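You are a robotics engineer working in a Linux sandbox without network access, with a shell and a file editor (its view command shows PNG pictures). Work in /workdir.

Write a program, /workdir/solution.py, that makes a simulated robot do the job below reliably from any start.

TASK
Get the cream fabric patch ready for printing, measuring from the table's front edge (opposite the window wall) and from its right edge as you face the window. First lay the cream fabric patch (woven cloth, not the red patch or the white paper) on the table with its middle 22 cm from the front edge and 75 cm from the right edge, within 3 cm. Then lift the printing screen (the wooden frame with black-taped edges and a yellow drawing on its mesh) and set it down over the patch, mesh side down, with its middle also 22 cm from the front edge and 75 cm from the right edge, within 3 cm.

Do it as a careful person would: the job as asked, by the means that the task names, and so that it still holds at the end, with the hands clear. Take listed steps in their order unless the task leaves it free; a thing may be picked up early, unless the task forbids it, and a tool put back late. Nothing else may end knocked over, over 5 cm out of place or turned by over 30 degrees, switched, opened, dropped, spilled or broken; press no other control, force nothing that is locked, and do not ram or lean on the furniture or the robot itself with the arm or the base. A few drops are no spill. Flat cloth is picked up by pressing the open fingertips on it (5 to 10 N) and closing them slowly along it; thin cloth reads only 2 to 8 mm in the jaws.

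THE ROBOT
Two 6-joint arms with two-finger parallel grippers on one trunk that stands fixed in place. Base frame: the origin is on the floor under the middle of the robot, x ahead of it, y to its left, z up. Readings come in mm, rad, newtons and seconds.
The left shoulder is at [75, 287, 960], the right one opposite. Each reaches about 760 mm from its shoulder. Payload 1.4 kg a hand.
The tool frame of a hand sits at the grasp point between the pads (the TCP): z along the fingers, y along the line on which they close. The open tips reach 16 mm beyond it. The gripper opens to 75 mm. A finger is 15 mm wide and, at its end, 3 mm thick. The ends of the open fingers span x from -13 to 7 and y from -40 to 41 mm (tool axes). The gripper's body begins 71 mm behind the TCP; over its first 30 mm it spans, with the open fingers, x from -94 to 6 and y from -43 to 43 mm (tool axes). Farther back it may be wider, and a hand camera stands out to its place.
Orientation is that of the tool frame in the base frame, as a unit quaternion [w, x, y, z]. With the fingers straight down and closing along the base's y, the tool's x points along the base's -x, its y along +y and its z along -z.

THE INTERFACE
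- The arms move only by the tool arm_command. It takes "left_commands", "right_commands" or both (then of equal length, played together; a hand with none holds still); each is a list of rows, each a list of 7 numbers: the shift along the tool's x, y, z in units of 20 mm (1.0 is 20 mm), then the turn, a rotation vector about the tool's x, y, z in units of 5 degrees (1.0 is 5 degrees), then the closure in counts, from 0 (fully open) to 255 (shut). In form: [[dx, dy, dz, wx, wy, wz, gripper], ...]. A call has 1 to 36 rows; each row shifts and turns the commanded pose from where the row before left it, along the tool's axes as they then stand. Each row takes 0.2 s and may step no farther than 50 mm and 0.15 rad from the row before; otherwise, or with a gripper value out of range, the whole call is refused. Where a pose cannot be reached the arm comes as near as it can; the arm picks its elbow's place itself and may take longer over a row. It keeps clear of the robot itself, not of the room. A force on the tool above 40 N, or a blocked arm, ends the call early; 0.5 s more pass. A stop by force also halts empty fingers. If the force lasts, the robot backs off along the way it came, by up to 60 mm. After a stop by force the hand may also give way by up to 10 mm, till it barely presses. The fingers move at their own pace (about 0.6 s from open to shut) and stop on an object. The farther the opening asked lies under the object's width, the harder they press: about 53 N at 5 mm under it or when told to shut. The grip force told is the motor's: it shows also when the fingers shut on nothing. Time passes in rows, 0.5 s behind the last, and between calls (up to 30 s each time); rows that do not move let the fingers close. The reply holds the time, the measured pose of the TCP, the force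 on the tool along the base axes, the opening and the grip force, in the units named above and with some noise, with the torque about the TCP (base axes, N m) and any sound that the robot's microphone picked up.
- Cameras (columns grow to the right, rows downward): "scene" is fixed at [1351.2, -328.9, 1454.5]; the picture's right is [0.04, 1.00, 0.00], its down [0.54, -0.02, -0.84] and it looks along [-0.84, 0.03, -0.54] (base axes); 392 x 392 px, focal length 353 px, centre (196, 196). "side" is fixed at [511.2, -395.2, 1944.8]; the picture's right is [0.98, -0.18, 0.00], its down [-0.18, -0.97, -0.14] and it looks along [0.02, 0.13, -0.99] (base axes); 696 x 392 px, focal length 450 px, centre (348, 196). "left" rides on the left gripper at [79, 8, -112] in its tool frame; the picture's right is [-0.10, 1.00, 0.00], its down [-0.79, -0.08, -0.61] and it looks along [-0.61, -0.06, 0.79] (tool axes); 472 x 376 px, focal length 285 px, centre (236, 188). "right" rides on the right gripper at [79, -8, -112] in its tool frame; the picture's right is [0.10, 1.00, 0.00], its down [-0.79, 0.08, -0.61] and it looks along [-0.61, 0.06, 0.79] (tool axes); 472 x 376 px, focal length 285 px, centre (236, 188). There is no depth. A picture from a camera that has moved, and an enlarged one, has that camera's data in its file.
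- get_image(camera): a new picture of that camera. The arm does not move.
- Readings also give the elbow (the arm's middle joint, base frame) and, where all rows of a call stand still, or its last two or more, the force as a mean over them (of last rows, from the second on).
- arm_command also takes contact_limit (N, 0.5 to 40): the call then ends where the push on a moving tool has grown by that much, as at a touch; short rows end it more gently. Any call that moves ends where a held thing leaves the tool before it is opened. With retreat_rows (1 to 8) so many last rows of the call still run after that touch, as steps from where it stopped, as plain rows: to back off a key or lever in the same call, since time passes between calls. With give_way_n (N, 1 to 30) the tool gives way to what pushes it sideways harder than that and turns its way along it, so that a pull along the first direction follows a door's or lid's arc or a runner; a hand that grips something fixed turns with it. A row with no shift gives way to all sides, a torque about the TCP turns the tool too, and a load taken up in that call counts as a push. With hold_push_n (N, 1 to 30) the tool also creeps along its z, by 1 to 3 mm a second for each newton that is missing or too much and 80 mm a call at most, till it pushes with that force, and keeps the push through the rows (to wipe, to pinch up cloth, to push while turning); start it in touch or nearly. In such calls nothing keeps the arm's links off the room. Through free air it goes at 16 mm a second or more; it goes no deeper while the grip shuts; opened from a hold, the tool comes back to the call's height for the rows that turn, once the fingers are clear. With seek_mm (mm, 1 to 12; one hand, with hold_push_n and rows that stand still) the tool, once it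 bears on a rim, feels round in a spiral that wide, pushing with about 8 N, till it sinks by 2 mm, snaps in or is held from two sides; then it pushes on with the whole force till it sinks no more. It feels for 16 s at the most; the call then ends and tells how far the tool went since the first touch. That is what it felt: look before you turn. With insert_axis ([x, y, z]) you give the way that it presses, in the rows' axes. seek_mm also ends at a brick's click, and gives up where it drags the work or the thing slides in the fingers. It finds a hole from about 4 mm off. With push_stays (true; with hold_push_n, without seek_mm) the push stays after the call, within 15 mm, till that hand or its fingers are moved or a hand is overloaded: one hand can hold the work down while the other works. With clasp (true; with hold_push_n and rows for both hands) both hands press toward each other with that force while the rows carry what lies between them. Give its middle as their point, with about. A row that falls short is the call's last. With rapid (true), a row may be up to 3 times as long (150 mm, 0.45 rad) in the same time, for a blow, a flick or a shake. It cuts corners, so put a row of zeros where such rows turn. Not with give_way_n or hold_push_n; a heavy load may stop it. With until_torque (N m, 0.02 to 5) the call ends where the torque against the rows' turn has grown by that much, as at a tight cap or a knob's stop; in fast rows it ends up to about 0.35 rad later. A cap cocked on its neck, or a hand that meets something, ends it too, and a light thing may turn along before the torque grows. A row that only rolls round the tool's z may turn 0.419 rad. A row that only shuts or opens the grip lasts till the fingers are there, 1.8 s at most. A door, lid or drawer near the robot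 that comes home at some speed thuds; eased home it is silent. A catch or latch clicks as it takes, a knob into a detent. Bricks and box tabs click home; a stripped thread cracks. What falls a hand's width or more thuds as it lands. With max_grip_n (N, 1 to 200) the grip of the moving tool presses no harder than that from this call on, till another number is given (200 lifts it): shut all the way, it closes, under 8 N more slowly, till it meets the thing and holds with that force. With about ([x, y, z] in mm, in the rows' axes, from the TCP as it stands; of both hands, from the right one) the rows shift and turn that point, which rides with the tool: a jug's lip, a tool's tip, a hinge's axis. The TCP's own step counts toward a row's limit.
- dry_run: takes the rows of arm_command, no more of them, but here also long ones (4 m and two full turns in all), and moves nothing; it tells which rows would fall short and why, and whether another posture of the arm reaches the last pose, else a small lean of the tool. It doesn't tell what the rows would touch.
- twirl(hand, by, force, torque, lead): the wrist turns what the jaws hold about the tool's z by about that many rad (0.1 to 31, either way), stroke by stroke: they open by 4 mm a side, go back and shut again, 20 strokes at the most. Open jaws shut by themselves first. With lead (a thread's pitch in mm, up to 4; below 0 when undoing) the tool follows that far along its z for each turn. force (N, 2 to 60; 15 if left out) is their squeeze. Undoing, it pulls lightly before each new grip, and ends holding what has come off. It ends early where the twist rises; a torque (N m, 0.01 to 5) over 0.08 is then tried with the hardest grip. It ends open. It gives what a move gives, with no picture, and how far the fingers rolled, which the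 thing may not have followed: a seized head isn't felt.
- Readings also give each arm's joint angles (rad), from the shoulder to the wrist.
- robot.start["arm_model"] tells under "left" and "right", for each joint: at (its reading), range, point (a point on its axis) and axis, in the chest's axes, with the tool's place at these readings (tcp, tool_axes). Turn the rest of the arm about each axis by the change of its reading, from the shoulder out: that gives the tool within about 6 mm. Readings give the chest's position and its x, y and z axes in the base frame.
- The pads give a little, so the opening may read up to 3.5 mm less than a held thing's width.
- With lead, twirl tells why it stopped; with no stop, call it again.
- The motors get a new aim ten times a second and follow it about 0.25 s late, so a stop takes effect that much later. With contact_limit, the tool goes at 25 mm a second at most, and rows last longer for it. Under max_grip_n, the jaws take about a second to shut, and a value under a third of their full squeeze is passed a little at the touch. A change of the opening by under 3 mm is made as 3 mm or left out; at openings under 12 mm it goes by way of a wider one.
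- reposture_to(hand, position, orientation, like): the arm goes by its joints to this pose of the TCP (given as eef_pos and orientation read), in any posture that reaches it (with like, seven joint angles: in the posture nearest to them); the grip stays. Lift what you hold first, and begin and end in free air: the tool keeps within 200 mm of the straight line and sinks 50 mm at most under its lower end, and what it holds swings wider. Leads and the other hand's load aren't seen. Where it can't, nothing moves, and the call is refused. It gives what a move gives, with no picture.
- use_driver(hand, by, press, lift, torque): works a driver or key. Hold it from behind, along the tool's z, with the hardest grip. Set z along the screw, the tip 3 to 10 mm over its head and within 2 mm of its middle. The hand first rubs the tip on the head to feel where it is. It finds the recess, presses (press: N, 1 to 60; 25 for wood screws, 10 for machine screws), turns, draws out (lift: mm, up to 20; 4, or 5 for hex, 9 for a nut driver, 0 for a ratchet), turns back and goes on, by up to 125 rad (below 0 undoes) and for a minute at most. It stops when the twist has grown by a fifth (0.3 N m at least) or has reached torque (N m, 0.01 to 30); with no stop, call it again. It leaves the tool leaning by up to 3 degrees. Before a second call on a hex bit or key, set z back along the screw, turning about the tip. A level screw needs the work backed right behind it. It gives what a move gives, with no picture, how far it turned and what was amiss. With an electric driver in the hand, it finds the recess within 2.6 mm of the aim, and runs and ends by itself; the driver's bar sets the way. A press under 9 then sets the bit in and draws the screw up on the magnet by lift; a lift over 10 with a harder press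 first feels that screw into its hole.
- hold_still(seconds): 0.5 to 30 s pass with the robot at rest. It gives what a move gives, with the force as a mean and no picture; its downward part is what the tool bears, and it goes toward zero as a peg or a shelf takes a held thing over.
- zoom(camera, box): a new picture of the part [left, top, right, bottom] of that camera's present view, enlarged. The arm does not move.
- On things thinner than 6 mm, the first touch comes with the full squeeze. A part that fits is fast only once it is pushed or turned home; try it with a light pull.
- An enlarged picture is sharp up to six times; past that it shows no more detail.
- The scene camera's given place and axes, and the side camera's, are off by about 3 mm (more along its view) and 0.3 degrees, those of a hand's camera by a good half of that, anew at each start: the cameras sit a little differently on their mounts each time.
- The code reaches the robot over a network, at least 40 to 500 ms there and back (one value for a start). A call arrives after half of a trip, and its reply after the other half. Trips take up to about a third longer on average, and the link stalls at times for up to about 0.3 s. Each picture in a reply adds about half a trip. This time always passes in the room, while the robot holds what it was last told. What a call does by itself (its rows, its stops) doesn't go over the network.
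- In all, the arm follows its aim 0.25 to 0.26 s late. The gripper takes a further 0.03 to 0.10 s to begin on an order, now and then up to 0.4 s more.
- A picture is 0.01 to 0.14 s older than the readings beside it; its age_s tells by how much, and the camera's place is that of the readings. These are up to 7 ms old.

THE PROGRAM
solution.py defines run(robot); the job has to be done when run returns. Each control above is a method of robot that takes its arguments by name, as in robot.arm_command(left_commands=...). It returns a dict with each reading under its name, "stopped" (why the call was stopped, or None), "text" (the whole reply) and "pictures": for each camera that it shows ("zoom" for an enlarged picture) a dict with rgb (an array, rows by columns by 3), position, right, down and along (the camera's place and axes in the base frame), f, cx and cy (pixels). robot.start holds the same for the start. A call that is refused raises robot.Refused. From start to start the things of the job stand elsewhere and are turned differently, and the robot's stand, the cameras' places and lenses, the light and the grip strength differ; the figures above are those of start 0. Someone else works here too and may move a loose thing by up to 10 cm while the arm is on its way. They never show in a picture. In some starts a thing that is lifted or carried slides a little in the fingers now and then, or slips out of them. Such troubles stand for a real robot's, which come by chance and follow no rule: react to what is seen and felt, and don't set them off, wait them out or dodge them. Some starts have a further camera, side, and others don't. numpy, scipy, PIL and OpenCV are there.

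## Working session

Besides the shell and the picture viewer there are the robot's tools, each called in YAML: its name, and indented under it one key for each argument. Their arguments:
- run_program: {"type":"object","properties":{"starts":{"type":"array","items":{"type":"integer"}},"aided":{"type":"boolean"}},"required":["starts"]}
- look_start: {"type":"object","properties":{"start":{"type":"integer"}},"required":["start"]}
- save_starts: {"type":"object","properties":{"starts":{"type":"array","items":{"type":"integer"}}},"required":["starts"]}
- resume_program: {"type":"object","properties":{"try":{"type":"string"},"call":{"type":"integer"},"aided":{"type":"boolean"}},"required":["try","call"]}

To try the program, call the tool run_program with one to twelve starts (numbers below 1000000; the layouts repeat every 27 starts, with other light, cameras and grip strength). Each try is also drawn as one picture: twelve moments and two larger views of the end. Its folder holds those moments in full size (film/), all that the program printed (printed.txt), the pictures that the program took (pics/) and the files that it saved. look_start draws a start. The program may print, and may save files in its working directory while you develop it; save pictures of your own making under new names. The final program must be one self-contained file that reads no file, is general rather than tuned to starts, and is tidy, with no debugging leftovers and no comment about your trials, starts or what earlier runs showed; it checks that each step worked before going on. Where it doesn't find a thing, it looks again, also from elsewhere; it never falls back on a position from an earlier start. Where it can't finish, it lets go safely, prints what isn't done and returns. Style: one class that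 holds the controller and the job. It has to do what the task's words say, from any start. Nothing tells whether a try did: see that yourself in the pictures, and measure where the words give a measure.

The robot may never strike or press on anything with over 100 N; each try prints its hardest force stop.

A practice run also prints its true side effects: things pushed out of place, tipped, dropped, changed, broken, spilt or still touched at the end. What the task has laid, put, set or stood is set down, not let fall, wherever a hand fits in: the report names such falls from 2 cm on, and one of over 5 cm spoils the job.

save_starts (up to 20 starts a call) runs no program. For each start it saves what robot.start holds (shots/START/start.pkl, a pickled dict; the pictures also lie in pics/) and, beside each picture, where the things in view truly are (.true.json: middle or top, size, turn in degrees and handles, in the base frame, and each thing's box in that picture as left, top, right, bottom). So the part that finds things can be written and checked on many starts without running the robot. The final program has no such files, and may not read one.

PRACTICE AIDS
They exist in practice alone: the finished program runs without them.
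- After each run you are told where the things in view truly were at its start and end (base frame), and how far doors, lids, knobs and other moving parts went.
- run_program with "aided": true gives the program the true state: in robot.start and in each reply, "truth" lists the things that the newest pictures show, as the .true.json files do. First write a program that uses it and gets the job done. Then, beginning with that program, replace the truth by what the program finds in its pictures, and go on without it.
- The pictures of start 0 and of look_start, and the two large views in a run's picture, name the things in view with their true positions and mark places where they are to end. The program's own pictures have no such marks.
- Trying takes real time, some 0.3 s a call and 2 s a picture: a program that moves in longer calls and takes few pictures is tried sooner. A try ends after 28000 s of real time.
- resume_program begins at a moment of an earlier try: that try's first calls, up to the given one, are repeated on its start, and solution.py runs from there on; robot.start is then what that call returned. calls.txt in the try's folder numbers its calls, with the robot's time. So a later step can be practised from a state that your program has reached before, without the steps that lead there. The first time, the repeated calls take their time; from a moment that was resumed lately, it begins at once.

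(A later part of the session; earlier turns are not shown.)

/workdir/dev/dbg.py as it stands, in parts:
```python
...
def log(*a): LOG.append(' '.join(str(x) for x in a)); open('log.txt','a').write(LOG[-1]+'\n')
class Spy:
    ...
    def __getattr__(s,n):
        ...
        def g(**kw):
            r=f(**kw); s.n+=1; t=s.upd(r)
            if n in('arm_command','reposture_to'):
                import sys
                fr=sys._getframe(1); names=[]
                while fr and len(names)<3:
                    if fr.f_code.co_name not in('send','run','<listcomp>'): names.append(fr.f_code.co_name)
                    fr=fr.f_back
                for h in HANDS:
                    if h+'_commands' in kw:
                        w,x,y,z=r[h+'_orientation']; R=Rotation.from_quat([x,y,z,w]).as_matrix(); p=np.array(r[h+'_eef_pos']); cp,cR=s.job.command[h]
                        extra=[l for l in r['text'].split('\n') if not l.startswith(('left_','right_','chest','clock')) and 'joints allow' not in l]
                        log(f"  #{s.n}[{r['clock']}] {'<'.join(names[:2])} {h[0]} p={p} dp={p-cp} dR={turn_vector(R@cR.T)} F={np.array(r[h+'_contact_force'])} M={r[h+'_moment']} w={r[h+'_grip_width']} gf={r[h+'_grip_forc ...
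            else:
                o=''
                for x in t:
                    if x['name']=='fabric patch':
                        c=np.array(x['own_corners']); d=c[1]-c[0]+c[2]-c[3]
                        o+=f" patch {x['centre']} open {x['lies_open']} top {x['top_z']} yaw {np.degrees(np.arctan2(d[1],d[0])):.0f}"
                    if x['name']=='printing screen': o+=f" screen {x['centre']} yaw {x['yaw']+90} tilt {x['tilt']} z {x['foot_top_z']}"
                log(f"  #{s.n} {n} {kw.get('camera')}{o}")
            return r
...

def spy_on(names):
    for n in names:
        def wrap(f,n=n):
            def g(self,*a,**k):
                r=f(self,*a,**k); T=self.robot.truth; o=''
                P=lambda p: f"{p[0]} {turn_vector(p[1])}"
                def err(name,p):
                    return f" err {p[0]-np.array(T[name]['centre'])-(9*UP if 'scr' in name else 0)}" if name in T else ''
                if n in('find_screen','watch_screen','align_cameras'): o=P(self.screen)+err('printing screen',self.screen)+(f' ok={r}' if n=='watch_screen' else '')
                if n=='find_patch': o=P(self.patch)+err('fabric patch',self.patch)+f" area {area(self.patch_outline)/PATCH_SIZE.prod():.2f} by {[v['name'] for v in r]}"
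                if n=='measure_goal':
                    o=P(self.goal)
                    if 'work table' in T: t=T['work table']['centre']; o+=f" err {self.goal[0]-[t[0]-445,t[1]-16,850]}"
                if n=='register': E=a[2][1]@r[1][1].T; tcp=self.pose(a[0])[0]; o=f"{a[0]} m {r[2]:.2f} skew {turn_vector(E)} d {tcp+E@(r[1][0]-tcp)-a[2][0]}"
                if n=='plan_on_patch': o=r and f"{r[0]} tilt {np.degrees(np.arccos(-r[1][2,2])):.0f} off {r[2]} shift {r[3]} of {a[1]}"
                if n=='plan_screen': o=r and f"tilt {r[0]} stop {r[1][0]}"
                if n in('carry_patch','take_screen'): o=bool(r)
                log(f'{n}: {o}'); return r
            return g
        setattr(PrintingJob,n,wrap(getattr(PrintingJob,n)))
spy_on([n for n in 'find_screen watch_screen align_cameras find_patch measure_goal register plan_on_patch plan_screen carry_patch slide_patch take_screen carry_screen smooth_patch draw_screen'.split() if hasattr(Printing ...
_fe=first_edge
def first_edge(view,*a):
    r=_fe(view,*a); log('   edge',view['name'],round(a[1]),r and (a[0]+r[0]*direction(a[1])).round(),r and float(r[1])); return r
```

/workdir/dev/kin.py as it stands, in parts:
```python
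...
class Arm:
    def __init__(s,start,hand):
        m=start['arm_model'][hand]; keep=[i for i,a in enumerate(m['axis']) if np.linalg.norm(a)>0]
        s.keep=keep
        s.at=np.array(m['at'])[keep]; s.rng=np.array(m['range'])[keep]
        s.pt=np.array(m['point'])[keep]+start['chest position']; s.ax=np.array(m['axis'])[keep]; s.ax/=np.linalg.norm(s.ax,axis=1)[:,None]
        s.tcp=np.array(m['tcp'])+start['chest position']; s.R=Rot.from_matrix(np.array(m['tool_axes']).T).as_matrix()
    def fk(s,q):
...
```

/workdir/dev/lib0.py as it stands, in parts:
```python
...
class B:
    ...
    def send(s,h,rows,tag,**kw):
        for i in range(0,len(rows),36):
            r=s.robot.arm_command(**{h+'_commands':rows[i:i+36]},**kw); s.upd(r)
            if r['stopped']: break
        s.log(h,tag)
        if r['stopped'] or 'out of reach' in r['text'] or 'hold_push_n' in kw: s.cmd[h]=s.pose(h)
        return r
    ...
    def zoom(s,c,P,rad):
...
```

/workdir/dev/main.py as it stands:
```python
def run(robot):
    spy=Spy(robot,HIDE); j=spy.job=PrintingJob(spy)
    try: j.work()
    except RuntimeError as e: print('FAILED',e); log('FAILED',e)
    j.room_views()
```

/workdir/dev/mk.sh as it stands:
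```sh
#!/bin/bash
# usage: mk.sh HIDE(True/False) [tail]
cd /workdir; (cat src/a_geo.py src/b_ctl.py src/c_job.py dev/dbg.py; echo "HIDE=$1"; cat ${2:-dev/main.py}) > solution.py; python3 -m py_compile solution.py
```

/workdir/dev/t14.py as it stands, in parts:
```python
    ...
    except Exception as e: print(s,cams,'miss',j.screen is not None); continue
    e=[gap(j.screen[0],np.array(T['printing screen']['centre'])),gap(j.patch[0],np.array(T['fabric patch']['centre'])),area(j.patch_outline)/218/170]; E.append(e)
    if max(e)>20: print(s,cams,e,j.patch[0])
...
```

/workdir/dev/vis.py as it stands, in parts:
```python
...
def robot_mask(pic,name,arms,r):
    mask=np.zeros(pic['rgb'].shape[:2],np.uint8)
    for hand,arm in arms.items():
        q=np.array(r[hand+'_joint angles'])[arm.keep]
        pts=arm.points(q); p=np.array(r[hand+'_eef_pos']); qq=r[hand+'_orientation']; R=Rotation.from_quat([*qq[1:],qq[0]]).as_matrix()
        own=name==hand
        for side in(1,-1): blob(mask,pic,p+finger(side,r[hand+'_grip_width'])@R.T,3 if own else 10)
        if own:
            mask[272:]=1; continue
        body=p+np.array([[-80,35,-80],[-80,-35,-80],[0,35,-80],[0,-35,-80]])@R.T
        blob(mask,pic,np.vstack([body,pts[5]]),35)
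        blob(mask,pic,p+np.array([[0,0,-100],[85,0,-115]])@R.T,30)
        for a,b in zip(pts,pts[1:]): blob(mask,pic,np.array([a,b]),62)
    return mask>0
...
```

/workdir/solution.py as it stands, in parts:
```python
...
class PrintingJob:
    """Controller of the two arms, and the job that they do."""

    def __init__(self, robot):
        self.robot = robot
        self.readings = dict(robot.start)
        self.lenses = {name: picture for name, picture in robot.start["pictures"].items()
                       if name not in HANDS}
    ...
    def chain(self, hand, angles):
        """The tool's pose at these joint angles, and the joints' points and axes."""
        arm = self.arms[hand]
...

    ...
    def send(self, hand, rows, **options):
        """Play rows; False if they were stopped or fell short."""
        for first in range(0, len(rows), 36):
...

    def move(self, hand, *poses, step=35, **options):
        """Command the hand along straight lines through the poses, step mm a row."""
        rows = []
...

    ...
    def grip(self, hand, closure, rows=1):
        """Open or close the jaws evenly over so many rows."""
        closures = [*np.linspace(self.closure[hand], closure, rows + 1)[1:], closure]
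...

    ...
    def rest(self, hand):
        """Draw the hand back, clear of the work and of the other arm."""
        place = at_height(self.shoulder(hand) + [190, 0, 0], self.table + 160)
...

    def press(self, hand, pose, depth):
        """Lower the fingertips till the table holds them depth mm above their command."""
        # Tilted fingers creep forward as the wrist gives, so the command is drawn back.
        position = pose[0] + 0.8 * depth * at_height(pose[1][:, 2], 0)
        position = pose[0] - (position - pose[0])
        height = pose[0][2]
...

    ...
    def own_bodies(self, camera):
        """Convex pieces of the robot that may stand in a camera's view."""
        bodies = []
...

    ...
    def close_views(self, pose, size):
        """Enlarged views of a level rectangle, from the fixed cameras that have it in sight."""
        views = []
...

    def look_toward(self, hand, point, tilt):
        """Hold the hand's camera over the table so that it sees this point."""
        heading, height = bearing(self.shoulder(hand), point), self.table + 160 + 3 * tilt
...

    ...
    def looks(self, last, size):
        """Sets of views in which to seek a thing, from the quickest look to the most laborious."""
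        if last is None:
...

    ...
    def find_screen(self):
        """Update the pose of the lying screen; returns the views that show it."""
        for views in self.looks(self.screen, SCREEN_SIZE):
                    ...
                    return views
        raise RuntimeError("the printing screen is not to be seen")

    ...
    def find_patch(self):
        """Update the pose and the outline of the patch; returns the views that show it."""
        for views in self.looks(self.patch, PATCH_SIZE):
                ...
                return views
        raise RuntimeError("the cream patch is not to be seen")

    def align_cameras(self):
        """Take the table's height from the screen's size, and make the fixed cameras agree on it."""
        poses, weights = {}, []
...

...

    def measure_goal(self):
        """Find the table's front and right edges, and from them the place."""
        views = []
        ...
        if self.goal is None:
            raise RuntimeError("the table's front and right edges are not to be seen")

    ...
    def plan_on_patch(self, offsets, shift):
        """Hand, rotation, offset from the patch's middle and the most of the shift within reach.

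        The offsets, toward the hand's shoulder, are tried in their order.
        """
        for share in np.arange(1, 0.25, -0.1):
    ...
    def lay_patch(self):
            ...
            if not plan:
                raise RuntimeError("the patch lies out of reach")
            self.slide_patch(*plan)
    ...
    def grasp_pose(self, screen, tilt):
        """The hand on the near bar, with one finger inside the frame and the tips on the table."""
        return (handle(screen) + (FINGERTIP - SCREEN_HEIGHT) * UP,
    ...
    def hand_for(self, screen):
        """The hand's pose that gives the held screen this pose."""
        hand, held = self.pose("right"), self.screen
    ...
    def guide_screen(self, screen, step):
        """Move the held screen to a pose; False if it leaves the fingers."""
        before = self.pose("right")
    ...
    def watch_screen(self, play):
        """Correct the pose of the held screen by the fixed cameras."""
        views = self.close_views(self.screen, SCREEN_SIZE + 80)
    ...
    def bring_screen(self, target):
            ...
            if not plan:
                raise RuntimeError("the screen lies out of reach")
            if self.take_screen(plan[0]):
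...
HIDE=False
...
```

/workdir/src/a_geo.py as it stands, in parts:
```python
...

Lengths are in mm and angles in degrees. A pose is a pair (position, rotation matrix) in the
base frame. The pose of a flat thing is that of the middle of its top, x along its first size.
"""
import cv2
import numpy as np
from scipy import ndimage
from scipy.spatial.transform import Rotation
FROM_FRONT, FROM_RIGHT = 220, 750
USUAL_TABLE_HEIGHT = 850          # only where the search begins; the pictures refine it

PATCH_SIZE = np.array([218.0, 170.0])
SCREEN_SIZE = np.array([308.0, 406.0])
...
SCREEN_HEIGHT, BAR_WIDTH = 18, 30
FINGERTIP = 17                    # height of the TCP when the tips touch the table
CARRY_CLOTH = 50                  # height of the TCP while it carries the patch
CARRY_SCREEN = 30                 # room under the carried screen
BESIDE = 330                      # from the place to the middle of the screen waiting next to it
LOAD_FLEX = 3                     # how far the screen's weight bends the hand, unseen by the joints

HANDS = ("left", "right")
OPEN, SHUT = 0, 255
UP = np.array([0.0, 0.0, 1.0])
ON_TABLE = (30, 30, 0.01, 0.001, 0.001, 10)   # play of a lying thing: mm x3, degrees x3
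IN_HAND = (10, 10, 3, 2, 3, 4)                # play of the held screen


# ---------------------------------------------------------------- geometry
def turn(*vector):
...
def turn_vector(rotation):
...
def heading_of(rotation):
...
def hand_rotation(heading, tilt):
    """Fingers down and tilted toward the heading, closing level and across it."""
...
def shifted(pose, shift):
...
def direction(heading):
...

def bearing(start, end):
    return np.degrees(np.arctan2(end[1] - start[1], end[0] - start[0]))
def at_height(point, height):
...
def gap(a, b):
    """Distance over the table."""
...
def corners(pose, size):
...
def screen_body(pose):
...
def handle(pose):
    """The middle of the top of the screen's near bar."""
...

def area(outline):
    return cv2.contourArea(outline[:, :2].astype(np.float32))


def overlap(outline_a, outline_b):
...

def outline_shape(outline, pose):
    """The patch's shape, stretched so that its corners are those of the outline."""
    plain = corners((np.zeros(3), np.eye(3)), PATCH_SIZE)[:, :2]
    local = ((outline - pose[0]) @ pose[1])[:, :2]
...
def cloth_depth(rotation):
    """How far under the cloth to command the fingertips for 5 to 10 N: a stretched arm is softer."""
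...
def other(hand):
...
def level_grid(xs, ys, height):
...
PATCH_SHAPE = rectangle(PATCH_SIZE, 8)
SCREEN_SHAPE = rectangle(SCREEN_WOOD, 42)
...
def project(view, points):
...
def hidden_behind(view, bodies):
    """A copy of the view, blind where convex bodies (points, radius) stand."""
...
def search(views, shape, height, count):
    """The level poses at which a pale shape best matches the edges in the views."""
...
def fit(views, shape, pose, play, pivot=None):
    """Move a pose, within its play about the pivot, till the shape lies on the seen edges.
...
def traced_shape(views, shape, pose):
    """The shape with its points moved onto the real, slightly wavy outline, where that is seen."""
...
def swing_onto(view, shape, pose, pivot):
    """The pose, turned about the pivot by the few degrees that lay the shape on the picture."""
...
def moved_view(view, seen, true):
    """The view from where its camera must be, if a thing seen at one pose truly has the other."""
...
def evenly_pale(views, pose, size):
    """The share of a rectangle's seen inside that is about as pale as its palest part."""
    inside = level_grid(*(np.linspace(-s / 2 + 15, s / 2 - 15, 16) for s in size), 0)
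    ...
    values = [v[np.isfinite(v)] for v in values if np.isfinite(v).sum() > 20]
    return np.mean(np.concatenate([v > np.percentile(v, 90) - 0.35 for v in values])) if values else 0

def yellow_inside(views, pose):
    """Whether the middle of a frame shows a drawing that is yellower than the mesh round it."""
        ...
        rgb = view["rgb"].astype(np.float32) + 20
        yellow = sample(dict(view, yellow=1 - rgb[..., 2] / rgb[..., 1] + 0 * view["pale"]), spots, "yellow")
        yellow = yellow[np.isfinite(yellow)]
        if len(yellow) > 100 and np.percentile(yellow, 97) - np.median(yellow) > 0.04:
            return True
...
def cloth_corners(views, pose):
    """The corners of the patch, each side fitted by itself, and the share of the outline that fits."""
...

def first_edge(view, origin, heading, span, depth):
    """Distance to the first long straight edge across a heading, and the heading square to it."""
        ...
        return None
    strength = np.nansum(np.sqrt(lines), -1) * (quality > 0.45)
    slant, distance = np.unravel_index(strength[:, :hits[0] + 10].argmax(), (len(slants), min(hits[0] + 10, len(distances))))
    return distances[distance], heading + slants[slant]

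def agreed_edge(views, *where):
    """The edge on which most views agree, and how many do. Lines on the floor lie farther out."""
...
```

```bash
cd /workdir; mkdir -p old; cp -r src old/src_012; python3 - <<'E'
import re
a=open('src/a_geo.py').read()
a=a.replace('''import cv2
import numpy as np
''','''from itertools import product

import cv2
import numpy as np
''')
a=a.replace('''CARRY_CLOTH = 50                  # height of the TCP while it carries the patch
CARRY_SCREEN = 30                 # room under the carried screen
BESIDE = 330                      # from the place to the middle of the screen waiting next to it
LOAD_FLEX = 3                     # how far the screen's weight bends the hand, unseen by the joints
''','''CARRY_CLOTH = 20                  # room under the fingertips while they carry the patch
CARRY_SCREEN = 28                 # room under the carried screen
LOAD_FLEX = 3                     # how far the screen's weight bends the hand, unseen by the joints

# Places of the screen's middle, ahead and to the left of the measured place.
OVER = (0, -6)                    # a shade to the right, clear of what lies on the left
BESIDE = (-15, -330)              # leaves room for the patch
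HAND_OVER = (-30, -90)            # within reach of both hands

# Ways to grip the screen's near bar, the best first: hand, heading, tilt.
GRIPS = ([("right", 90, tilt) for tilt in (10, 15, 5, 20, 0, 25, 30, 35)]
         + [(hand, -90, tilt) for hand in ("right", "left") for tilt in (10, 20, 0, 30)])
''')
a=a.replace('OPEN, SHUT = 0, 255','OPEN, PINCH_OPEN, SHUT = 0, 68, 255')
a=a.replace('''IN_HAND = (10, 10, 3, 2, 3, 4)                # play of the held screen
''','''IN_HAND = (10, 10, 3, 2, 3, 4)                # play of the held screen
OF_HAND = (8, 8, 8, 5, 5, 5)                  # play of a hand's read pose
''')
a=a.replace('''def bearing(start, end):''','''def level(vector):
    """The level unit vector that points the same way."""
    return direction(bearing(np.zeros(2), vector))


def bearing(start, end):''')
a=a.replace('''def area(outline):
    return cv2.contourArea(outline[:, :2].astype(np.float32))
''','''def outline_pose(outline):
    along = outline[0] - outline[1] + outline[3] - outline[2]
    return outline.mean(0), turn(0, 0, bearing(np.zeros(2), along))


def flatness(outline):
    """The share of the patch's own area that its outline covers."""
    return cv2.contourArea(outline[:, :2].astype(np.float32)) / PATCH_SIZE.prod()


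def depth_inside(outline, point):
    return cv2.pointPolygonTest(outline[:, :2].astype(np.float32), point[:2].tolist(), True)
''')
a=a.replace('''def outline_shape(outline, pose):
    """The patch's shape, stretched so that its corners are those of the outline."""
''','''def outline_shape(outline):
    """The patch's shape, stretched so that its corners are those of the outline."""
    pose = outline_pose(outline)
''')
a=a.replace('np.percentile(v, 90) - 0.35','np.percentile(v, 90) - 0.6')
a=a.replace('''    return np.mean(np.concatenate([v > np.percentile(v, 90) - 0.6 for v in values])) if values else 0
''','''    if not values:
        return 0
    return np.mean(np.concatenate([v > np.percentile(v, 90) - 0.6 for v in values]))
''').replace("that is about as pale as its palest part.","that is pale, or at most in shadow.")
a=a.replace('''        yellow = sample(dict(view, yellow=1 - rgb[..., 2] / rgb[..., 1] + 0 * view["pale"]), spots, "yellow")
        yellow = yellow[np.isfinite(yellow)]
''','''        yellow = sample(dict(view, yellow=1 - rgb[..., 2] / rgb[..., 1]), spots, "yellow")
        yellow = yellow[np.isfinite(sample(view, spots))]
''')
a=a.replace('''def first_edge(view''','''def rumpled_outline(views, around):
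    """A rectangle like the pale spot near a point, of its area; None unless it is wholly seen."""
    cell = 4.0
    span = np.arange(-260, 261, cell)
    grid = level_grid(around[0] + span, around[1] + span, around[2])
    paleness = np.full(grid.shape[:2], np.nan)
    for layer in (sample(view, grid) for view in views):
        if np.isfinite(layer).mean() > 0.2:
            table, cloth = np.nanpercentile(layer, (30, 97))
            # Cloth is pale from every side, glare only from some.
            paleness = np.fmin(paleness, (layer - table) / max(cloth - table, 0.3))
    mask = ndimage.binary_fill_holes(ndimage.binary_closing(paleness > 0.5))
    labels, count = ndimage.label(ndimage.binary_opening(mask, np.ones((3, 3)), iterations=4))
    spots = [labels == label for label in range(1, count + 1)]
    spots = [spot for spot in spots if 0.25 < spot.sum() * cell ** 2 / PATCH_SIZE.prod() < 1.15]
    if not spots:
        return None
    spot = min(spots, key=lambda spot: gap(grid[spot].mean(0), around))
    rim = ndimage.binary_dilation(spot, iterations=3) & ~spot
    if np.isnan(paleness[rim]).mean() > 0.15 or gap(grid[spot].mean(0), around) > 170:
        return None
    _, size, heading = cv2.minAreaRect(grid[spot][:, :2].astype(np.float32))
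    if size[0] < size[1]:
        size, heading = size[::-1], heading - 90
    size = np.array(size) * cell * np.sqrt(spot.sum() / np.prod(size))
    return corners((grid[spot].mean(0), turn(0, 0, heading)), size)


def first_edge(view''')
a=a.replace('''    strength = np.nansum(np.sqrt(lines), -1) * (quality > 0.45)
    slant, distance = np.unravel_index(strength[:, :hits[0] + 10].argmax(), (len(slants), min(hits[0] + 10, len(distances))))
''','''    strength = (np.nansum(np.sqrt(lines), -1) * (quality > 0.45))[:, :hits[0] + 10]
    slant, distance = np.unravel_index(strength.argmax(), strength.shape)
''')
open('src/a_geo.py','w').write(a)
E
cat > src/b_ctl.py <<'E'


class PrintingJob:
    """Controller of the two arms, and the job that they do."""

    def __init__(self, robot):
        self.robot = robot
        self.readings = dict(robot.start)
        self.lenses = {name: picture for name, picture in robot.start["pictures"].items()
                       if name not in HANDS}
        self.arms = {hand: self.arm_model(hand) for hand in HANDS}
        self.command = {hand: self.reading(hand) for hand in HANDS}
        self.closure = {hand: OPEN for hand in HANDS}
        self.errors = {hand: (np.zeros(3), np.eye(3)) for hand in HANDS}   # of the read poses
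        self.alignment = {}                               # fixed camera: (seen pose, true pose)
        self.table = USUAL_TABLE_HEIGHT
        self.goal = self.patch = self.outline = self.screen = None
        self.patch_laid = False
        self.pinches_left = self.spreads_left = 3

    # ------------------------------------------------------------ kinematics

    def arm_model(self, hand):
        model = {key: np.array(value, float)
                 for key, value in self.readings["arm_model"][hand].items()
                 if key in ("at", "range", "point", "axis", "tcp", "tool_axes")}
        chest = np.array(self.readings["chest position"])
        real = np.linalg.norm(model["axis"], axis=1) > 0
        axes = model["axis"][real]
        return {"real": real, "at": model["at"][real], "range": model["range"][real],
                "points": model["point"][real] + chest,
                "axes": axes / np.linalg.norm(axes, axis=1, keepdims=True),
                "tcp": model["tcp"] + chest, "tool": model["tool_axes"].T}

    def shoulder(self, hand):
        return self.arms[hand]["points"][0]

    def chain(self, hand, angles):
        """The tool's pose at these joint angles, and the joints' points and axes."""
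        arm = self.arms[hand]
        turns = Rotation.from_rotvec(arm["axes"] * (angles - arm["at"])[:, None]).as_matrix()
        rotation, shift, points, axes = np.eye(3), np.zeros(3), [], []
        for point, axis, joint in zip(arm["points"], arm["axes"], turns):
            points.append(rotation @ point + shift)
            axes.append(rotation @ axis)
            rotation, shift = rotation @ joint, rotation @ (point - joint @ point) + shift
        tool = rotation @ arm["tcp"] + shift, rotation @ arm["tool"]
        return tool, np.array(points), np.array(axes)

    def reaches(self, hand, *poses, spare):
        """Whether the hand gets to all these poses with mm to spare; a straight arm moves jerkily."""
        arm = self.arms[hand]
        angles = arm["at"]
        for position, rotation in (self.as_read(hand, pose) for pose in poses):
            position = position + spare * level(position - self.shoulder(hand))
            for _ in range(25):
                tool, points, axes = self.chain(hand, angles)
                error = np.r_[position - tool[0], 3.5 * turn_vector(rotation @ tool[1].T)]
                if np.linalg.norm(error) < 1:
                    break
                jacobian = np.vstack([np.cross(axes, tool[0] - points).T, 200 * axes.T])
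                step = jacobian.T @ np.linalg.solve(jacobian @ jacobian.T + 25 * np.eye(6), error)
                angles = np.clip(angles + step * min(1, 0.4 / np.abs(step).max()), *arm["range"].T)
            else:
                return False
        return True

    def reading(self, hand):
        w, x, y, z = self.readings[hand + "_orientation"]
        return (np.array(self.readings[hand + "_eef_pos"], float),
                Rotation.from_quat([x, y, z, w]).as_matrix())

    def arm_swing(self, hand, position):
        return turn(0, 0, bearing(self.shoulder(hand), position))

    def skew(self, hand, position):
        """The turn from the read hand to the true one; it swings round with the arm."""
        swing = self.arm_swing(hand, position)
        return swing @ self.errors[hand][1] @ swing.T

    def as_true(self, hand, pose):
        return pose[0] + self.errors[hand][0], self.skew(hand, pose[0]) @ pose[1]

    def as_read(self, hand, pose):
        position = pose[0] - self.errors[hand][0]
        return position, self.skew(hand, position).T @ pose[1]

    def pose(self, hand):
        return self.as_true(hand, self.reading(hand))

    def aim(self, hand):
        return self.as_true(hand, self.command[hand])

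    def width(self, hand):
        return self.readings[hand + "_grip_width"]

    # ------------------------------------------------------------ motion

    def send(self, hand, rows):
        """Play rows; False if they were stopped or fell short."""
        for first in range(0, len(rows), 36):
            batch = np.array(rows[first:first + 36], float).tolist()
            reply = self.robot.arm_command(**{hand + "_commands": batch})
            self.readings.update(reply)
            if reply["stopped"] or "out of reach" in reply["text"]:
                self.command[hand] = self.reading(hand)
                return False
        return True

    def move(self, hand, *poses, step=30):
        """Command the hand along straight lines through the poses, step mm a row."""
        rows = []
        for position, rotation in (self.as_read(hand, pose) for pose in poses):
            start, facing = self.command[hand]
            swing = turn_vector(facing.T @ rotation)
            count = int(max(np.linalg.norm(position - start), 4 * np.linalg.norm(swing)) / step) + 1
            for row in range(count):
                shift = (facing @ turn(*swing * row / count)).T @ (position - start) / count
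                rows.append([*shift / 20, *swing / count / 5, self.closure[hand]])
            self.command[hand] = position, rotation
        return self.send(hand, rows)

    def settle(self, hand, pose, step):
        """Move to a pose, making up for the present sag of the soft joints."""
        (position, rotation), aim = self.pose(hand), self.aim(hand)
        return self.move(hand, (aim[0] + pose[0] - position, pose[1] @ rotation.T @ aim[1]), step=step)

    def grip(self, hand, closure, rows):
        """Open or close the jaws evenly over so many rows."""
        closures = [*np.linspace(self.closure[hand], closure, rows + 1)[1:], closure]
        self.closure[hand] = closure
        return self.send(hand, [[0] * 6 + [value] for value in closures])

    def rise(self, hand):
        """Lift the fingertips off whatever lies on the table, and draw them back along the fingers."""
        position, rotation = self.pose(hand)
        if position[2] < self.table + 60:
            position = position + 18 * UP
            back = rotation[:, 2] * (self.table + 85 - position[2]) / rotation[2, 2]
            self.move(hand, (position, rotation), (position + back, rotation), step=10)

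    def travel(self, hand, pose, closure=OPEN):
        """Take the empty hand to a pose well above the things on the table, if need be by its joints."""
        self.rise(hand)
        self.closure[hand] = closure
        arrived = self.move(hand, pose)
        position, rotation = self.pose(hand)
        if arrived and np.linalg.norm([*(position - pose[0]), *7 * turn_vector(rotation @ pose[1].T)]) < 25:
            return
        position, rotation = self.as_read(hand, pose)
        x, y, z, w = Rotation.from_matrix(rotation).as_quat().tolist()
        try:
            reply = self.robot.reposture_to(hand=hand, position=position.tolist(), orientation=[w, x, y, z],
                                            like=self.readings[hand + "_joint angles"])
        except self.robot.Refused:
            self.command[hand] = self.reading(hand)
            return
        self.readings.update(reply)
        self.command[hand] = self.reading(hand) if reply["stopped"] else (position, rotation)

    def rest(self, hand):
        """Draw the hand back, clear of the work and of the other arm."""
        place = at_height(self.shoulder(hand) + [190, 0, 0], self.table + 160)
        if gap(self.pose(hand)[0], place) > 30:
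            self.travel(hand, (place, hand_rotation(0, 10)))

    def press(self, hand, pose, depth):
        """Lower the fingertips till the table holds them depth mm above their command.

        Returns the pose at the height at which they came to rest.
        """
        # Tilted fingers creep forward as the wrist gives, so the command is drawn back.
        place, height = pose[0] - 0.8 * depth * pose[1][:, 2], pose[0][2]
        for _ in range(4):
            self.move(hand, (at_height(place, height - depth), pose[1]), step=5)
            height = self.pose(hand)[0][2]
            if abs(height - self.aim(hand)[0][2] - depth) < 4:
                break
        return at_height(pose[0], height), pose[1]

    def drag(self, hand, shift):
        """Draw the pressing fingertips over the table, keeping up their pressure."""
        start, (aim, rotation) = self.pose(hand)[0], self.aim(hand)
        for share in np.linspace(0, 1, int(np.linalg.norm(shift) / 70) + 2)[1:]:
            height = self.pose(hand)[0][2] - (start[2] - aim[2])
            if not self.move(hand, (at_height(aim + share * shift, height), rotation), step=6):
                return
        lag = at_height(start + shift - self.pose(hand)[0], 0)
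        self.move(hand, shifted(self.aim(hand), lag.clip(-20, 20)), step=6)

    # ------------------------------------------------------------ seeing

    def own_bodies(self, camera):
        """Convex pieces of the robot that may stand in a camera's view."""
        bodies = []
        for hand in HANDS:
            position, rotation = self.pose(hand)
            finger = np.array([[-13, 0, 16], [7, 2, 16], [-50, 0, -55], [18, 0, -55],
                               [-50, 12, -55], [18, 18, -55]]) + [0, self.width(hand) / 2, 0]
            for side in (1, -1):
                bodies.append((position + finger * [1, side, 1] @ rotation.T, 3 if camera == hand else 10))
            if camera != hand:
                angles = np.array(self.readings[hand + "_joint angles"])[self.arms[hand]["real"]]
                joints = self.chain(hand, angles)[1]
                palm = np.array([[x, y, -80] for x in (-80, 0) for y in (-35, 35)])
                bodies.append((np.vstack([position + palm @ rotation.T, joints[-1]]), 35))
                bodies.append((position + np.array([[0, 0, -100], [85, 0, -115]]) @ rotation.T, 30))
                bodies += [(joints[i:i + 2], 62) for i in range(len(joints) - 1)]
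        return bodies

    def view(self, camera, picture=None):
        """A picture with its layer of paleness, placed as well as known, blind where the robot shows."""
        picture = picture or self.robot.get_image(camera=camera)["pictures"][camera]
        rgb = picture["rgb"].astype(np.float32)
        view = dict(picture, name=camera, pale=np.log(np.minimum(rgb[..., 1], rgb.mean(-1)) + 20))
        if camera in HANDS:
            view["pale"][int(0.72 * len(rgb)):] = np.nan   # the gripper's own body
            view = moved_view(view, self.reading(camera), self.pose(camera))
        elif camera in self.alignment:
            view = moved_view(view, *self.alignment[camera])
        return hidden_behind(view, self.own_bodies(camera))

    def room_views(self):
        return [self.view(camera) for camera in self.lenses]

    def close_views(self, pose, size):
        """Enlarged views of a level rectangle, from the fixed cameras that have it in sight."""
        views = []
        for camera, lens in self.lenses.items():
            pixels, limit = project(lens, corners(pose, size)), lens["rgb"].shape[1::-1]
            low, high = (np.clip(p, 0, limit) for p in (pixels.min(0) - 8, pixels.max(0) + 8))
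            if min(high - low) > 20:
                reply = self.robot.zoom(camera=camera, box=[int(v) for v in (*low, *high)])
                views.append(self.view(camera, reply["pictures"]["zoom"]))
        return views

    def look_toward(self, hand, point, tilt):
        """Hold the hand's camera over the table so that it sees this point."""
        shoulder = self.shoulder(hand)
        heading = bearing(shoulder, point)
        distance = np.clip(gap(point, shoulder) - 150 - 3.5 * tilt, 170, 300 + 3 * tilt)
        place = at_height(shoulder + distance * direction(heading), self.table + 160 + 3 * tilt)
        self.travel(hand, (place, hand_rotation(heading, tilt)))

    def looks(self, last, size):
        """Sets of views in which to seek a thing, from the quickest look to the most laborious."""
        if last is None:
            yield [self.view(camera, picture) for camera, picture in self.lenses.items()]
        else:
            yield self.close_views(last, size + 240)
        for hand in HANDS:
            self.rest(hand)
        views = self.room_views()
        yield views
        if last is not None:
            hand = min(HANDS, key=lambda hand: gap(self.shoulder(hand), last[0]))
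            self.look_toward(hand, last[0], 20)
            yield views + [self.view(hand)]
            self.rest(hand)
        for heading, hand in product((0, -35, 35), HANDS):
            self.look_toward(hand, self.shoulder(hand) + 550 * direction(heading), 25)
            view, tcp = self.view(hand), self.pose(hand)[0]
            for roll, pitch in [(0, 0), (3, 3), (-3, 3), (3, -3), (-3, -3)]:   # the hand may be askew
                yield [moved_view(view, (tcp, np.eye(3)), (tcp, turn(roll, pitch, 0)))]
            self.rest(hand)

    def calibrate(self, hand, shape, pose):
        """Learn how the hand's read pose is off, from a thing of known pose in its camera.

        Returns a list with the rightly placed view, or an empty one if the thing is not made out.
        """
        reading = self.reading(hand)
        view, tcp = moved_view(self.view(hand), self.pose(hand), reading), reading[0]
        seen, match = fit([view], shape, swing_onto(view, shape, pose, tcp), OF_HAND, tcp)
        skew, swing = pose[1] @ seen[1].T, self.arm_swing(hand, tcp)
        offset = pose[0] + skew @ (tcp - seen[0]) - tcp
        if match < 0.6 or np.linalg.norm(offset) > 30 or np.linalg.norm(turn_vector(skew)) > 13:
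            return []
        self.errors[hand] = offset, swing.T @ skew @ swing
        return [moved_view(view, seen, pose)]

    # ------------------------------------------------------------ finding

    def screen_in(self, views):
        """The pose of the pale frame with a yellow drawing in it, or None."""
        for score, pose in search(views, SCREEN_SHAPE, self.table + SCREEN_HEIGHT, 2):
            pose, match = fit(views, SCREEN_SHAPE, pose, (30, 30, 6, 1, 1, 10))
            if score > 0.45 and match > 0.5 and yellow_inside(views, pose):
                return pose[0], turn(0, 0, heading_of(pose[1]))
        return None

    def find_screen(self):
        """Update the pose of the lying screen; returns the views that show it."""
        for views in self.looks(self.screen, SCREEN_SIZE):
            pose = self.screen_in(views)
            if pose:
                self.screen = pose
                return views
        raise RuntimeError("the printing screen is not to be seen")

    def patch_in(self, views):
        """The outline of the pale rectangle that best passes for the patch (or None), and its match."""
        views = [hidden_behind(view, [(screen_body(self.screen), 6)]) for view in views]
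        best, found = 0.2, (None, 0)
        for score, pose in search(views, PATCH_SHAPE, self.table + 1, 5):
            outline, match = cloth_corners(views, pose)
            pose = outline_pose(outline)
            if self.patch is None:
                likely = min(gap(pose[0], self.shoulder(hand)) for hand in HANDS) < 760
            else:
                likely = gap(pose[0], self.patch[0]) < 220
            score *= match * evenly_pale(views, pose, PATCH_SIZE * 0.9) ** 3
            if likely and score > best and 0.8 < flatness(outline) < 1.12:
                best, found = score, (outline, match)
        return found

    def find_patch(self):
        """Update the pose and the outline of the patch; returns the views that show it."""
        for views in self.looks(self.patch, PATCH_SIZE):
            outline, match = self.patch_in(views)
            if self.patch is not None and match < 0.75:
                # It may lie in folds. That takes more than one view to tell from glare.
                views = [hidden_behind(view, [(screen_body(self.screen), 6)]) for view in views]
                spot = rumpled_outline(views, self.patch[0]) if len(views) > 1 else None
                outline = spot if spot is not None or match < 0.6 else outline
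            if outline is not None:
                self.patch, self.outline = outline_pose(outline), outline
                return views
        raise RuntimeError("the cream patch is not to be seen")

    def patch_moved(self):
        """Whether a quick look shows the patch elsewhere than it was."""
        outline, match = self.patch_in(self.close_views(self.patch, PATCH_SIZE + 240))
        return match > 0.7 and gap(outline.mean(0), self.patch[0]) > 20

    def align_cameras(self):
        """Take the table's height from the screen's size, and make the fixed cameras agree on it."""
        poses, weights = {}, []
        for view in self.close_views(self.screen, SCREEN_SIZE + 40):
            pose, match = fit([view], SCREEN_SHAPE, self.screen, (30, 30, 40, 0.001, 0.001, 10))
            if match > 0.7:
                ray = view["position"] - pose[0]
                poses[view["name"]] = pose
                weights.append((ray[2] / (ray @ ray)) ** 2)
        if poses:
            middle = np.average([pose[0] for pose in poses.values()], 0, weights)
            self.alignment = {name: (pose, (middle, pose[1])) for name, pose in poses.items()}
            self.screen, self.table = (middle, self.screen[1]), middle[2] - SCREEN_HEIGHT

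    def edge_views(self, aside):
        """Views of the table's edges from both hands, each placed by a known thing that it shows."""
        self.look_toward("left", self.find_patch() and self.patch[0], 0)
        self.look_toward("right", self.screen[0] - [0, aside, 0], 25)
        return views

    def measure_goal(self):
        """Find the table's front and right edges, and from them the place."""
        views = []
        for aside in (130, 260, 0):
            fixed = self.find_screen()
            self.find_patch()
            self.look_toward("left", self.patch[0], 0)
            fresh = self.calibrate("left", PATCH_SHAPE, self.patch)
            self.look_toward("right", self.screen[0] - [0, aside, 0], 25)
            fresh += self.calibrate("right", traced_shape(fixed, SCREEN_SHAPE, self.screen), self.screen)
            things = [(screen_body(self.screen), 10), (self.outline, 10)]
            views = [view for view in views if view["name"] in HANDS]
            views += [hidden_behind(view, things) for view in fresh + self.room_views()]
            both = np.array([self.screen[0], self.patch[0]])
            origin = np.array([both[:, 0].min(), both[:, 1].mean(), self.table])
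            half = np.ptp(both[:, 1]) / 2 + 350
            front, front_votes = agreed_edge(views, origin, 180, (-half, half), 450)
            if not front_votes:
                continue
            outward, rightward, _ = turn(0, 0, front[1]).T
            origin = origin + (front[0] - FROM_FRONT) * outward
            origin = origin + rightward * ((both - origin) @ rightward).max()
            right, right_votes = agreed_edge(views, origin, front[1] + 90, (-200, 500), 700)
            if right_votes:
                self.goal = origin + (right[0] - FROM_RIGHT) * rightward, turn(0, 0, front[1] - 180)
                if min(front_votes, right_votes) > 1:
                    return
        if self.goal is None:
            raise RuntimeError("the table's front and right edges are not to be seen")

E
python3 - <<'E'
import re
b=open('/workdir/src/b_ctl.py').read()
i=b.index('    def edge_views'); k=b.index('    def measure_goal')
open('/workdir/src/b_ctl.py','w').write(b[:i]+b[k:])
E
cat > src/c_job.py <<'E'
    # ------------------------------------------------------------ the patch

    def plan_on_patch(self, backs, shift):
        """Hand, rotation, offset from the patch's middle and the most of the shift within reach.

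        The fingertips are set back toward the shoulder by the first of the backs that will do.
        """
        for share, back, tilt, hand in product(np.arange(1, 0.25, -0.1), backs, range(15, 36, 5), HANDS):
            shoulder, ends = self.shoulder(hand), (self.patch[0], self.patch[0] + share * shift)
            farthest = max(ends, key=lambda end: gap(end, shoulder))
            heading = bearing(shoulder, farthest)
            rotation, offset = hand_rotation(heading, tilt), -back * direction(heading)
            tips = self.patch[0] + offset + np.outer([-40, 40], rotation[:, 1])
            poses = [(end + offset + (FINGERTIP + CARRY_CLOTH) * UP, rotation) for end in ends]
            if (min(depth_inside(self.outline, tip) for tip in tips) > 8
                    and gap(farthest + offset, shoulder) < 680 and self.reaches(hand, *poses, spare=20)):
                return hand, rotation, offset, share * shift
        return None

    def press_on_patch(self, hand, rotation, offset, closure):
        """Set both fingertips level on the patch; returns their pose, or None if it has been moved."""
        self.rest(other(hand))
        planned = self.patch[0]
        hover = at_height(planned + offset / 2 - 120 * level(rotation[:, 2]), self.table + 150)
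        self.travel(hand, (hover, rotation))
        views = self.find_patch()
        if gap(self.patch[0], planned) > 20:
            return None
        if gap(self.pose(hand)[0], hover) > 30:   # the search has taken the hand away
            self.travel(hand, (hover, rotation))
        if flatness(self.outline) > 0.9:
            self.calibrate(hand, traced_shape(views, outline_shape(self.outline), self.patch), self.patch)
        pose = self.patch[0] + offset + FINGERTIP * UP, rotation
        self.closure[hand] = closure
        self.move(hand, shifted(pose, 25 * UP), step=20)
        if self.patch_moved() or gap(self.pose(hand)[0], pose[0]) > 30:
            self.draw_back(hand)
            return None
        return self.press(hand, pose, cloth_depth(rotation))

    def draw_back(self, hand):
        """Lift the open fingers off the table and take them out of the cameras' way."""
        self.rise(hand)
        position, rotation = self.pose(hand)
        self.travel(hand, (at_height(position - 110 * level(rotation[:, 2]), self.table + 150), rotation))

    def carry_patch(self, hand, rotation, offset, shift):
        """Pinch the patch up by its middle, carry it low, set it down and spread it out again."""
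        pose = self.press_on_patch(hand, rotation, offset, PINCH_OPEN)
        if pose is None:
            return
        self.pinches_left -= 1
        self.grip(hand, SHUT, rows=9)
        lifted = shifted(pose, CARRY_CLOTH * UP)
        if self.width(hand) > 0.8 and self.move(hand, lifted, step=5) and self.width(hand) > 0.8:
            self.pinches_left = 0
            self.move(hand, shifted(lifted, shift), step=8)
            pose = at_height(self.aim(hand)[0], pose[0][2]), rotation
        # Opened under the same light pressure, the fingertips undo the fold that they made.
        self.press(hand, pose, cloth_depth(rotation))
        self.grip(hand, OPEN, rows=12)
        self.draw_back(hand)
        self.patch = at_height(pose[0] - offset, self.patch[0][2]), self.patch[1]

    def spread_patch(self, hand, rotation, offset, _):
        """Set the shut fingertips on the folds and open them."""
        self.spreads_left -= 1
        if self.press_on_patch(hand, rotation, offset, SHUT):
            self.grip(hand, OPEN, rows=12)
            self.draw_back(hand)

    def slide_patch(self, hand, rotation, offset, shift):
        """Draw the lying patch along under both fingertips."""
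        if self.press_on_patch(hand, rotation, offset, OPEN):
            self.drag(hand, shift)
            self.draw_back(hand)
            self.patch = shifted(self.patch, 0.8 * shift)

    def advance_patch(self, tolerance):
        """Look at the patch; unless it lies flat at the place, do the next thing to get it there."""
        self.find_patch()
        shift = at_height(self.goal[0] - self.patch[0], 0)
        miss, backs = np.linalg.norm(shift), (0, 20, 40, 60, 80)
        rumpled = flatness(self.outline) < 0.9 and self.spreads_left
        self.patch_laid = miss < tolerance and not rumpled
        if self.patch_laid:
            return
        for due, action, backs, shift in [
                (rumpled, self.spread_patch, backs, 0 * shift),
                (self.pinches_left and miss > 70, self.carry_patch, (0, 15), shift),
                (True, self.slide_patch, backs, shift)]:
            plan = due and self.plan_on_patch(backs, shift)
            if plan:
                action(*plan)
                return
        raise RuntimeError("the patch lies out of reach")

    # ------------------------------------------------------------ the screen

    def screen_place(self, offset):
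        return shifted(self.goal, self.goal[1] @ [*offset, SCREEN_HEIGHT])

    def covers_place(self):
        return overlap(corners(self.screen, SCREEN_SIZE), corners(self.goal, PATCH_SIZE))

    def grasp_pose(self, screen, grip):
        """The hand on the near bar, with one finger inside the frame and the tips on the table."""
        _, heading, tilt = grip
        return (handle(screen) + (FINGERTIP - SCREEN_HEIGHT) * UP,
                hand_rotation(heading_of(screen[1]) + heading, tilt))

    def grips_at(self, screen, spare):
        """The grips that reach the screen here, also with the command that leads the sagging hand."""
        def fits(grip):
            position, rotation = self.grasp_pose(screen, grip)
            raised = position + (CARRY_SCREEN + 5) * UP, rotation
            lead = raised[0] + [15, 0, 20], turn(0, -6, 0) @ rotation
            return self.reaches(grip[0], raised, lead, spare=spare)
        return [grip for grip in GRIPS if fits(grip)]

    def plan_screen(self, target):
        """A grip and where to carry the screen with it: if need be, only to where another takes over."""
        stops = [target, self.screen_place(BESIDE)] + self.patch_laid * [self.screen_place(HAND_OVER)]
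        for spare in (20, 10):
            here, there = self.grips_at(self.screen, spare), self.grips_at(target, spare)
            for stop in stops if here and there else []:
                between = self.grips_at(stop, spare)
                if set(between) & set(there) and set(between) & set(here):
                    return next(grip for grip in here if grip in between), stop
        return None

    def draw_screen_near(self):
        """Hook the fingertips behind the near bar and draw the screen within reach of a grip."""
        hand, ahead = "right", self.screen[1][:, 0]
        self.rest(other(hand))
        place = at_height(handle(self.screen) + 48 * ahead, self.table + FINGERTIP)
        pull = min(130, (self.screen[0] - self.screen_place(BESIDE)[0]) @ ahead + 20)
        for tilt in (25, 30, 35, 40):
            rotation = hand_rotation(heading_of(self.screen[1]), tilt)
            if pull > 30 and self.reaches(hand, (place + 10 * UP, rotation), spare=55 - tilt):
                break
        else:
            raise RuntimeError("the screen lies out of reach")
        self.travel(hand, (place + 10 * UP - 130 * rotation[:, 2], rotation))
        self.move(hand, (place + 10 * UP - 45 * rotation[:, 2], rotation), step=15)
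        if not self.screen_moved():
            self.move(hand, (place + 10 * UP, rotation), step=8)
            self.press(hand, (place, rotation), cloth_depth(rotation))
            self.drag(hand, -pull * ahead)
            self.screen = shifted(self.screen, -0.8 * pull * ahead)
        self.draw_back(hand)

    def screen_moved(self):
        """Whether a quick look shows the screen elsewhere than it was."""
        before = self.screen
        self.screen = self.screen_in(self.close_views(before, SCREEN_SIZE + 240)) or before
        return gap(self.screen[0], before[0]) > 15

    def take_screen(self, grip):
        """Grip the near bar; False if the screen has been moved or the jaws miss it."""
        hand = grip[0]
        self.rest(other(hand))
        position, rotation = self.grasp_pose(self.screen, grip)
        if np.linalg.norm(turn_vector(rotation @ self.pose(hand)[1].T)) > 140:
            self.rest(hand)   # the wrist cannot roll the short way round
        self.travel(hand, (position + 100 * UP - 70 * level(position - self.shoulder(hand)), rotation))
        self.move(hand, (position + 45 * UP, rotation), step=15)
        if self.screen_moved() or gap(self.pose(hand)[0], position) > 30:
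            return False
        position, rotation = self.grasp_pose(self.screen, grip)
        seen, match = fit([self.view(hand)], SCREEN_SHAPE, self.screen, (10, 5, 5, 2, 2, 4),
                          self.pose(hand)[0])
        if match > 0.5:
            across = self.screen[1][:, 0]
            position = position + across * np.clip((handle(seen) - handle(self.screen)) @ across, -15, 15)
            rotation = turn(0, 0, heading_of(seen[1]) - heading_of(self.screen[1])) @ rotation
        touch = self.press(hand, (position, rotation), 14)
        self.move(hand, shifted(touch, -4 * UP), step=6)
        self.grip(hand, SHUT, rows=4)
        if not self.holds_bar(hand):
            return False
        for _ in range(2):   # let the bar set the hand straight
            self.move(hand, self.pose(hand), step=5)
        return True

    def holds_bar(self, hand):
        return abs(self.width(hand) - BAR_WIDTH) < 6

    def release(self, hand):
        if self.closure[hand] != OPEN:
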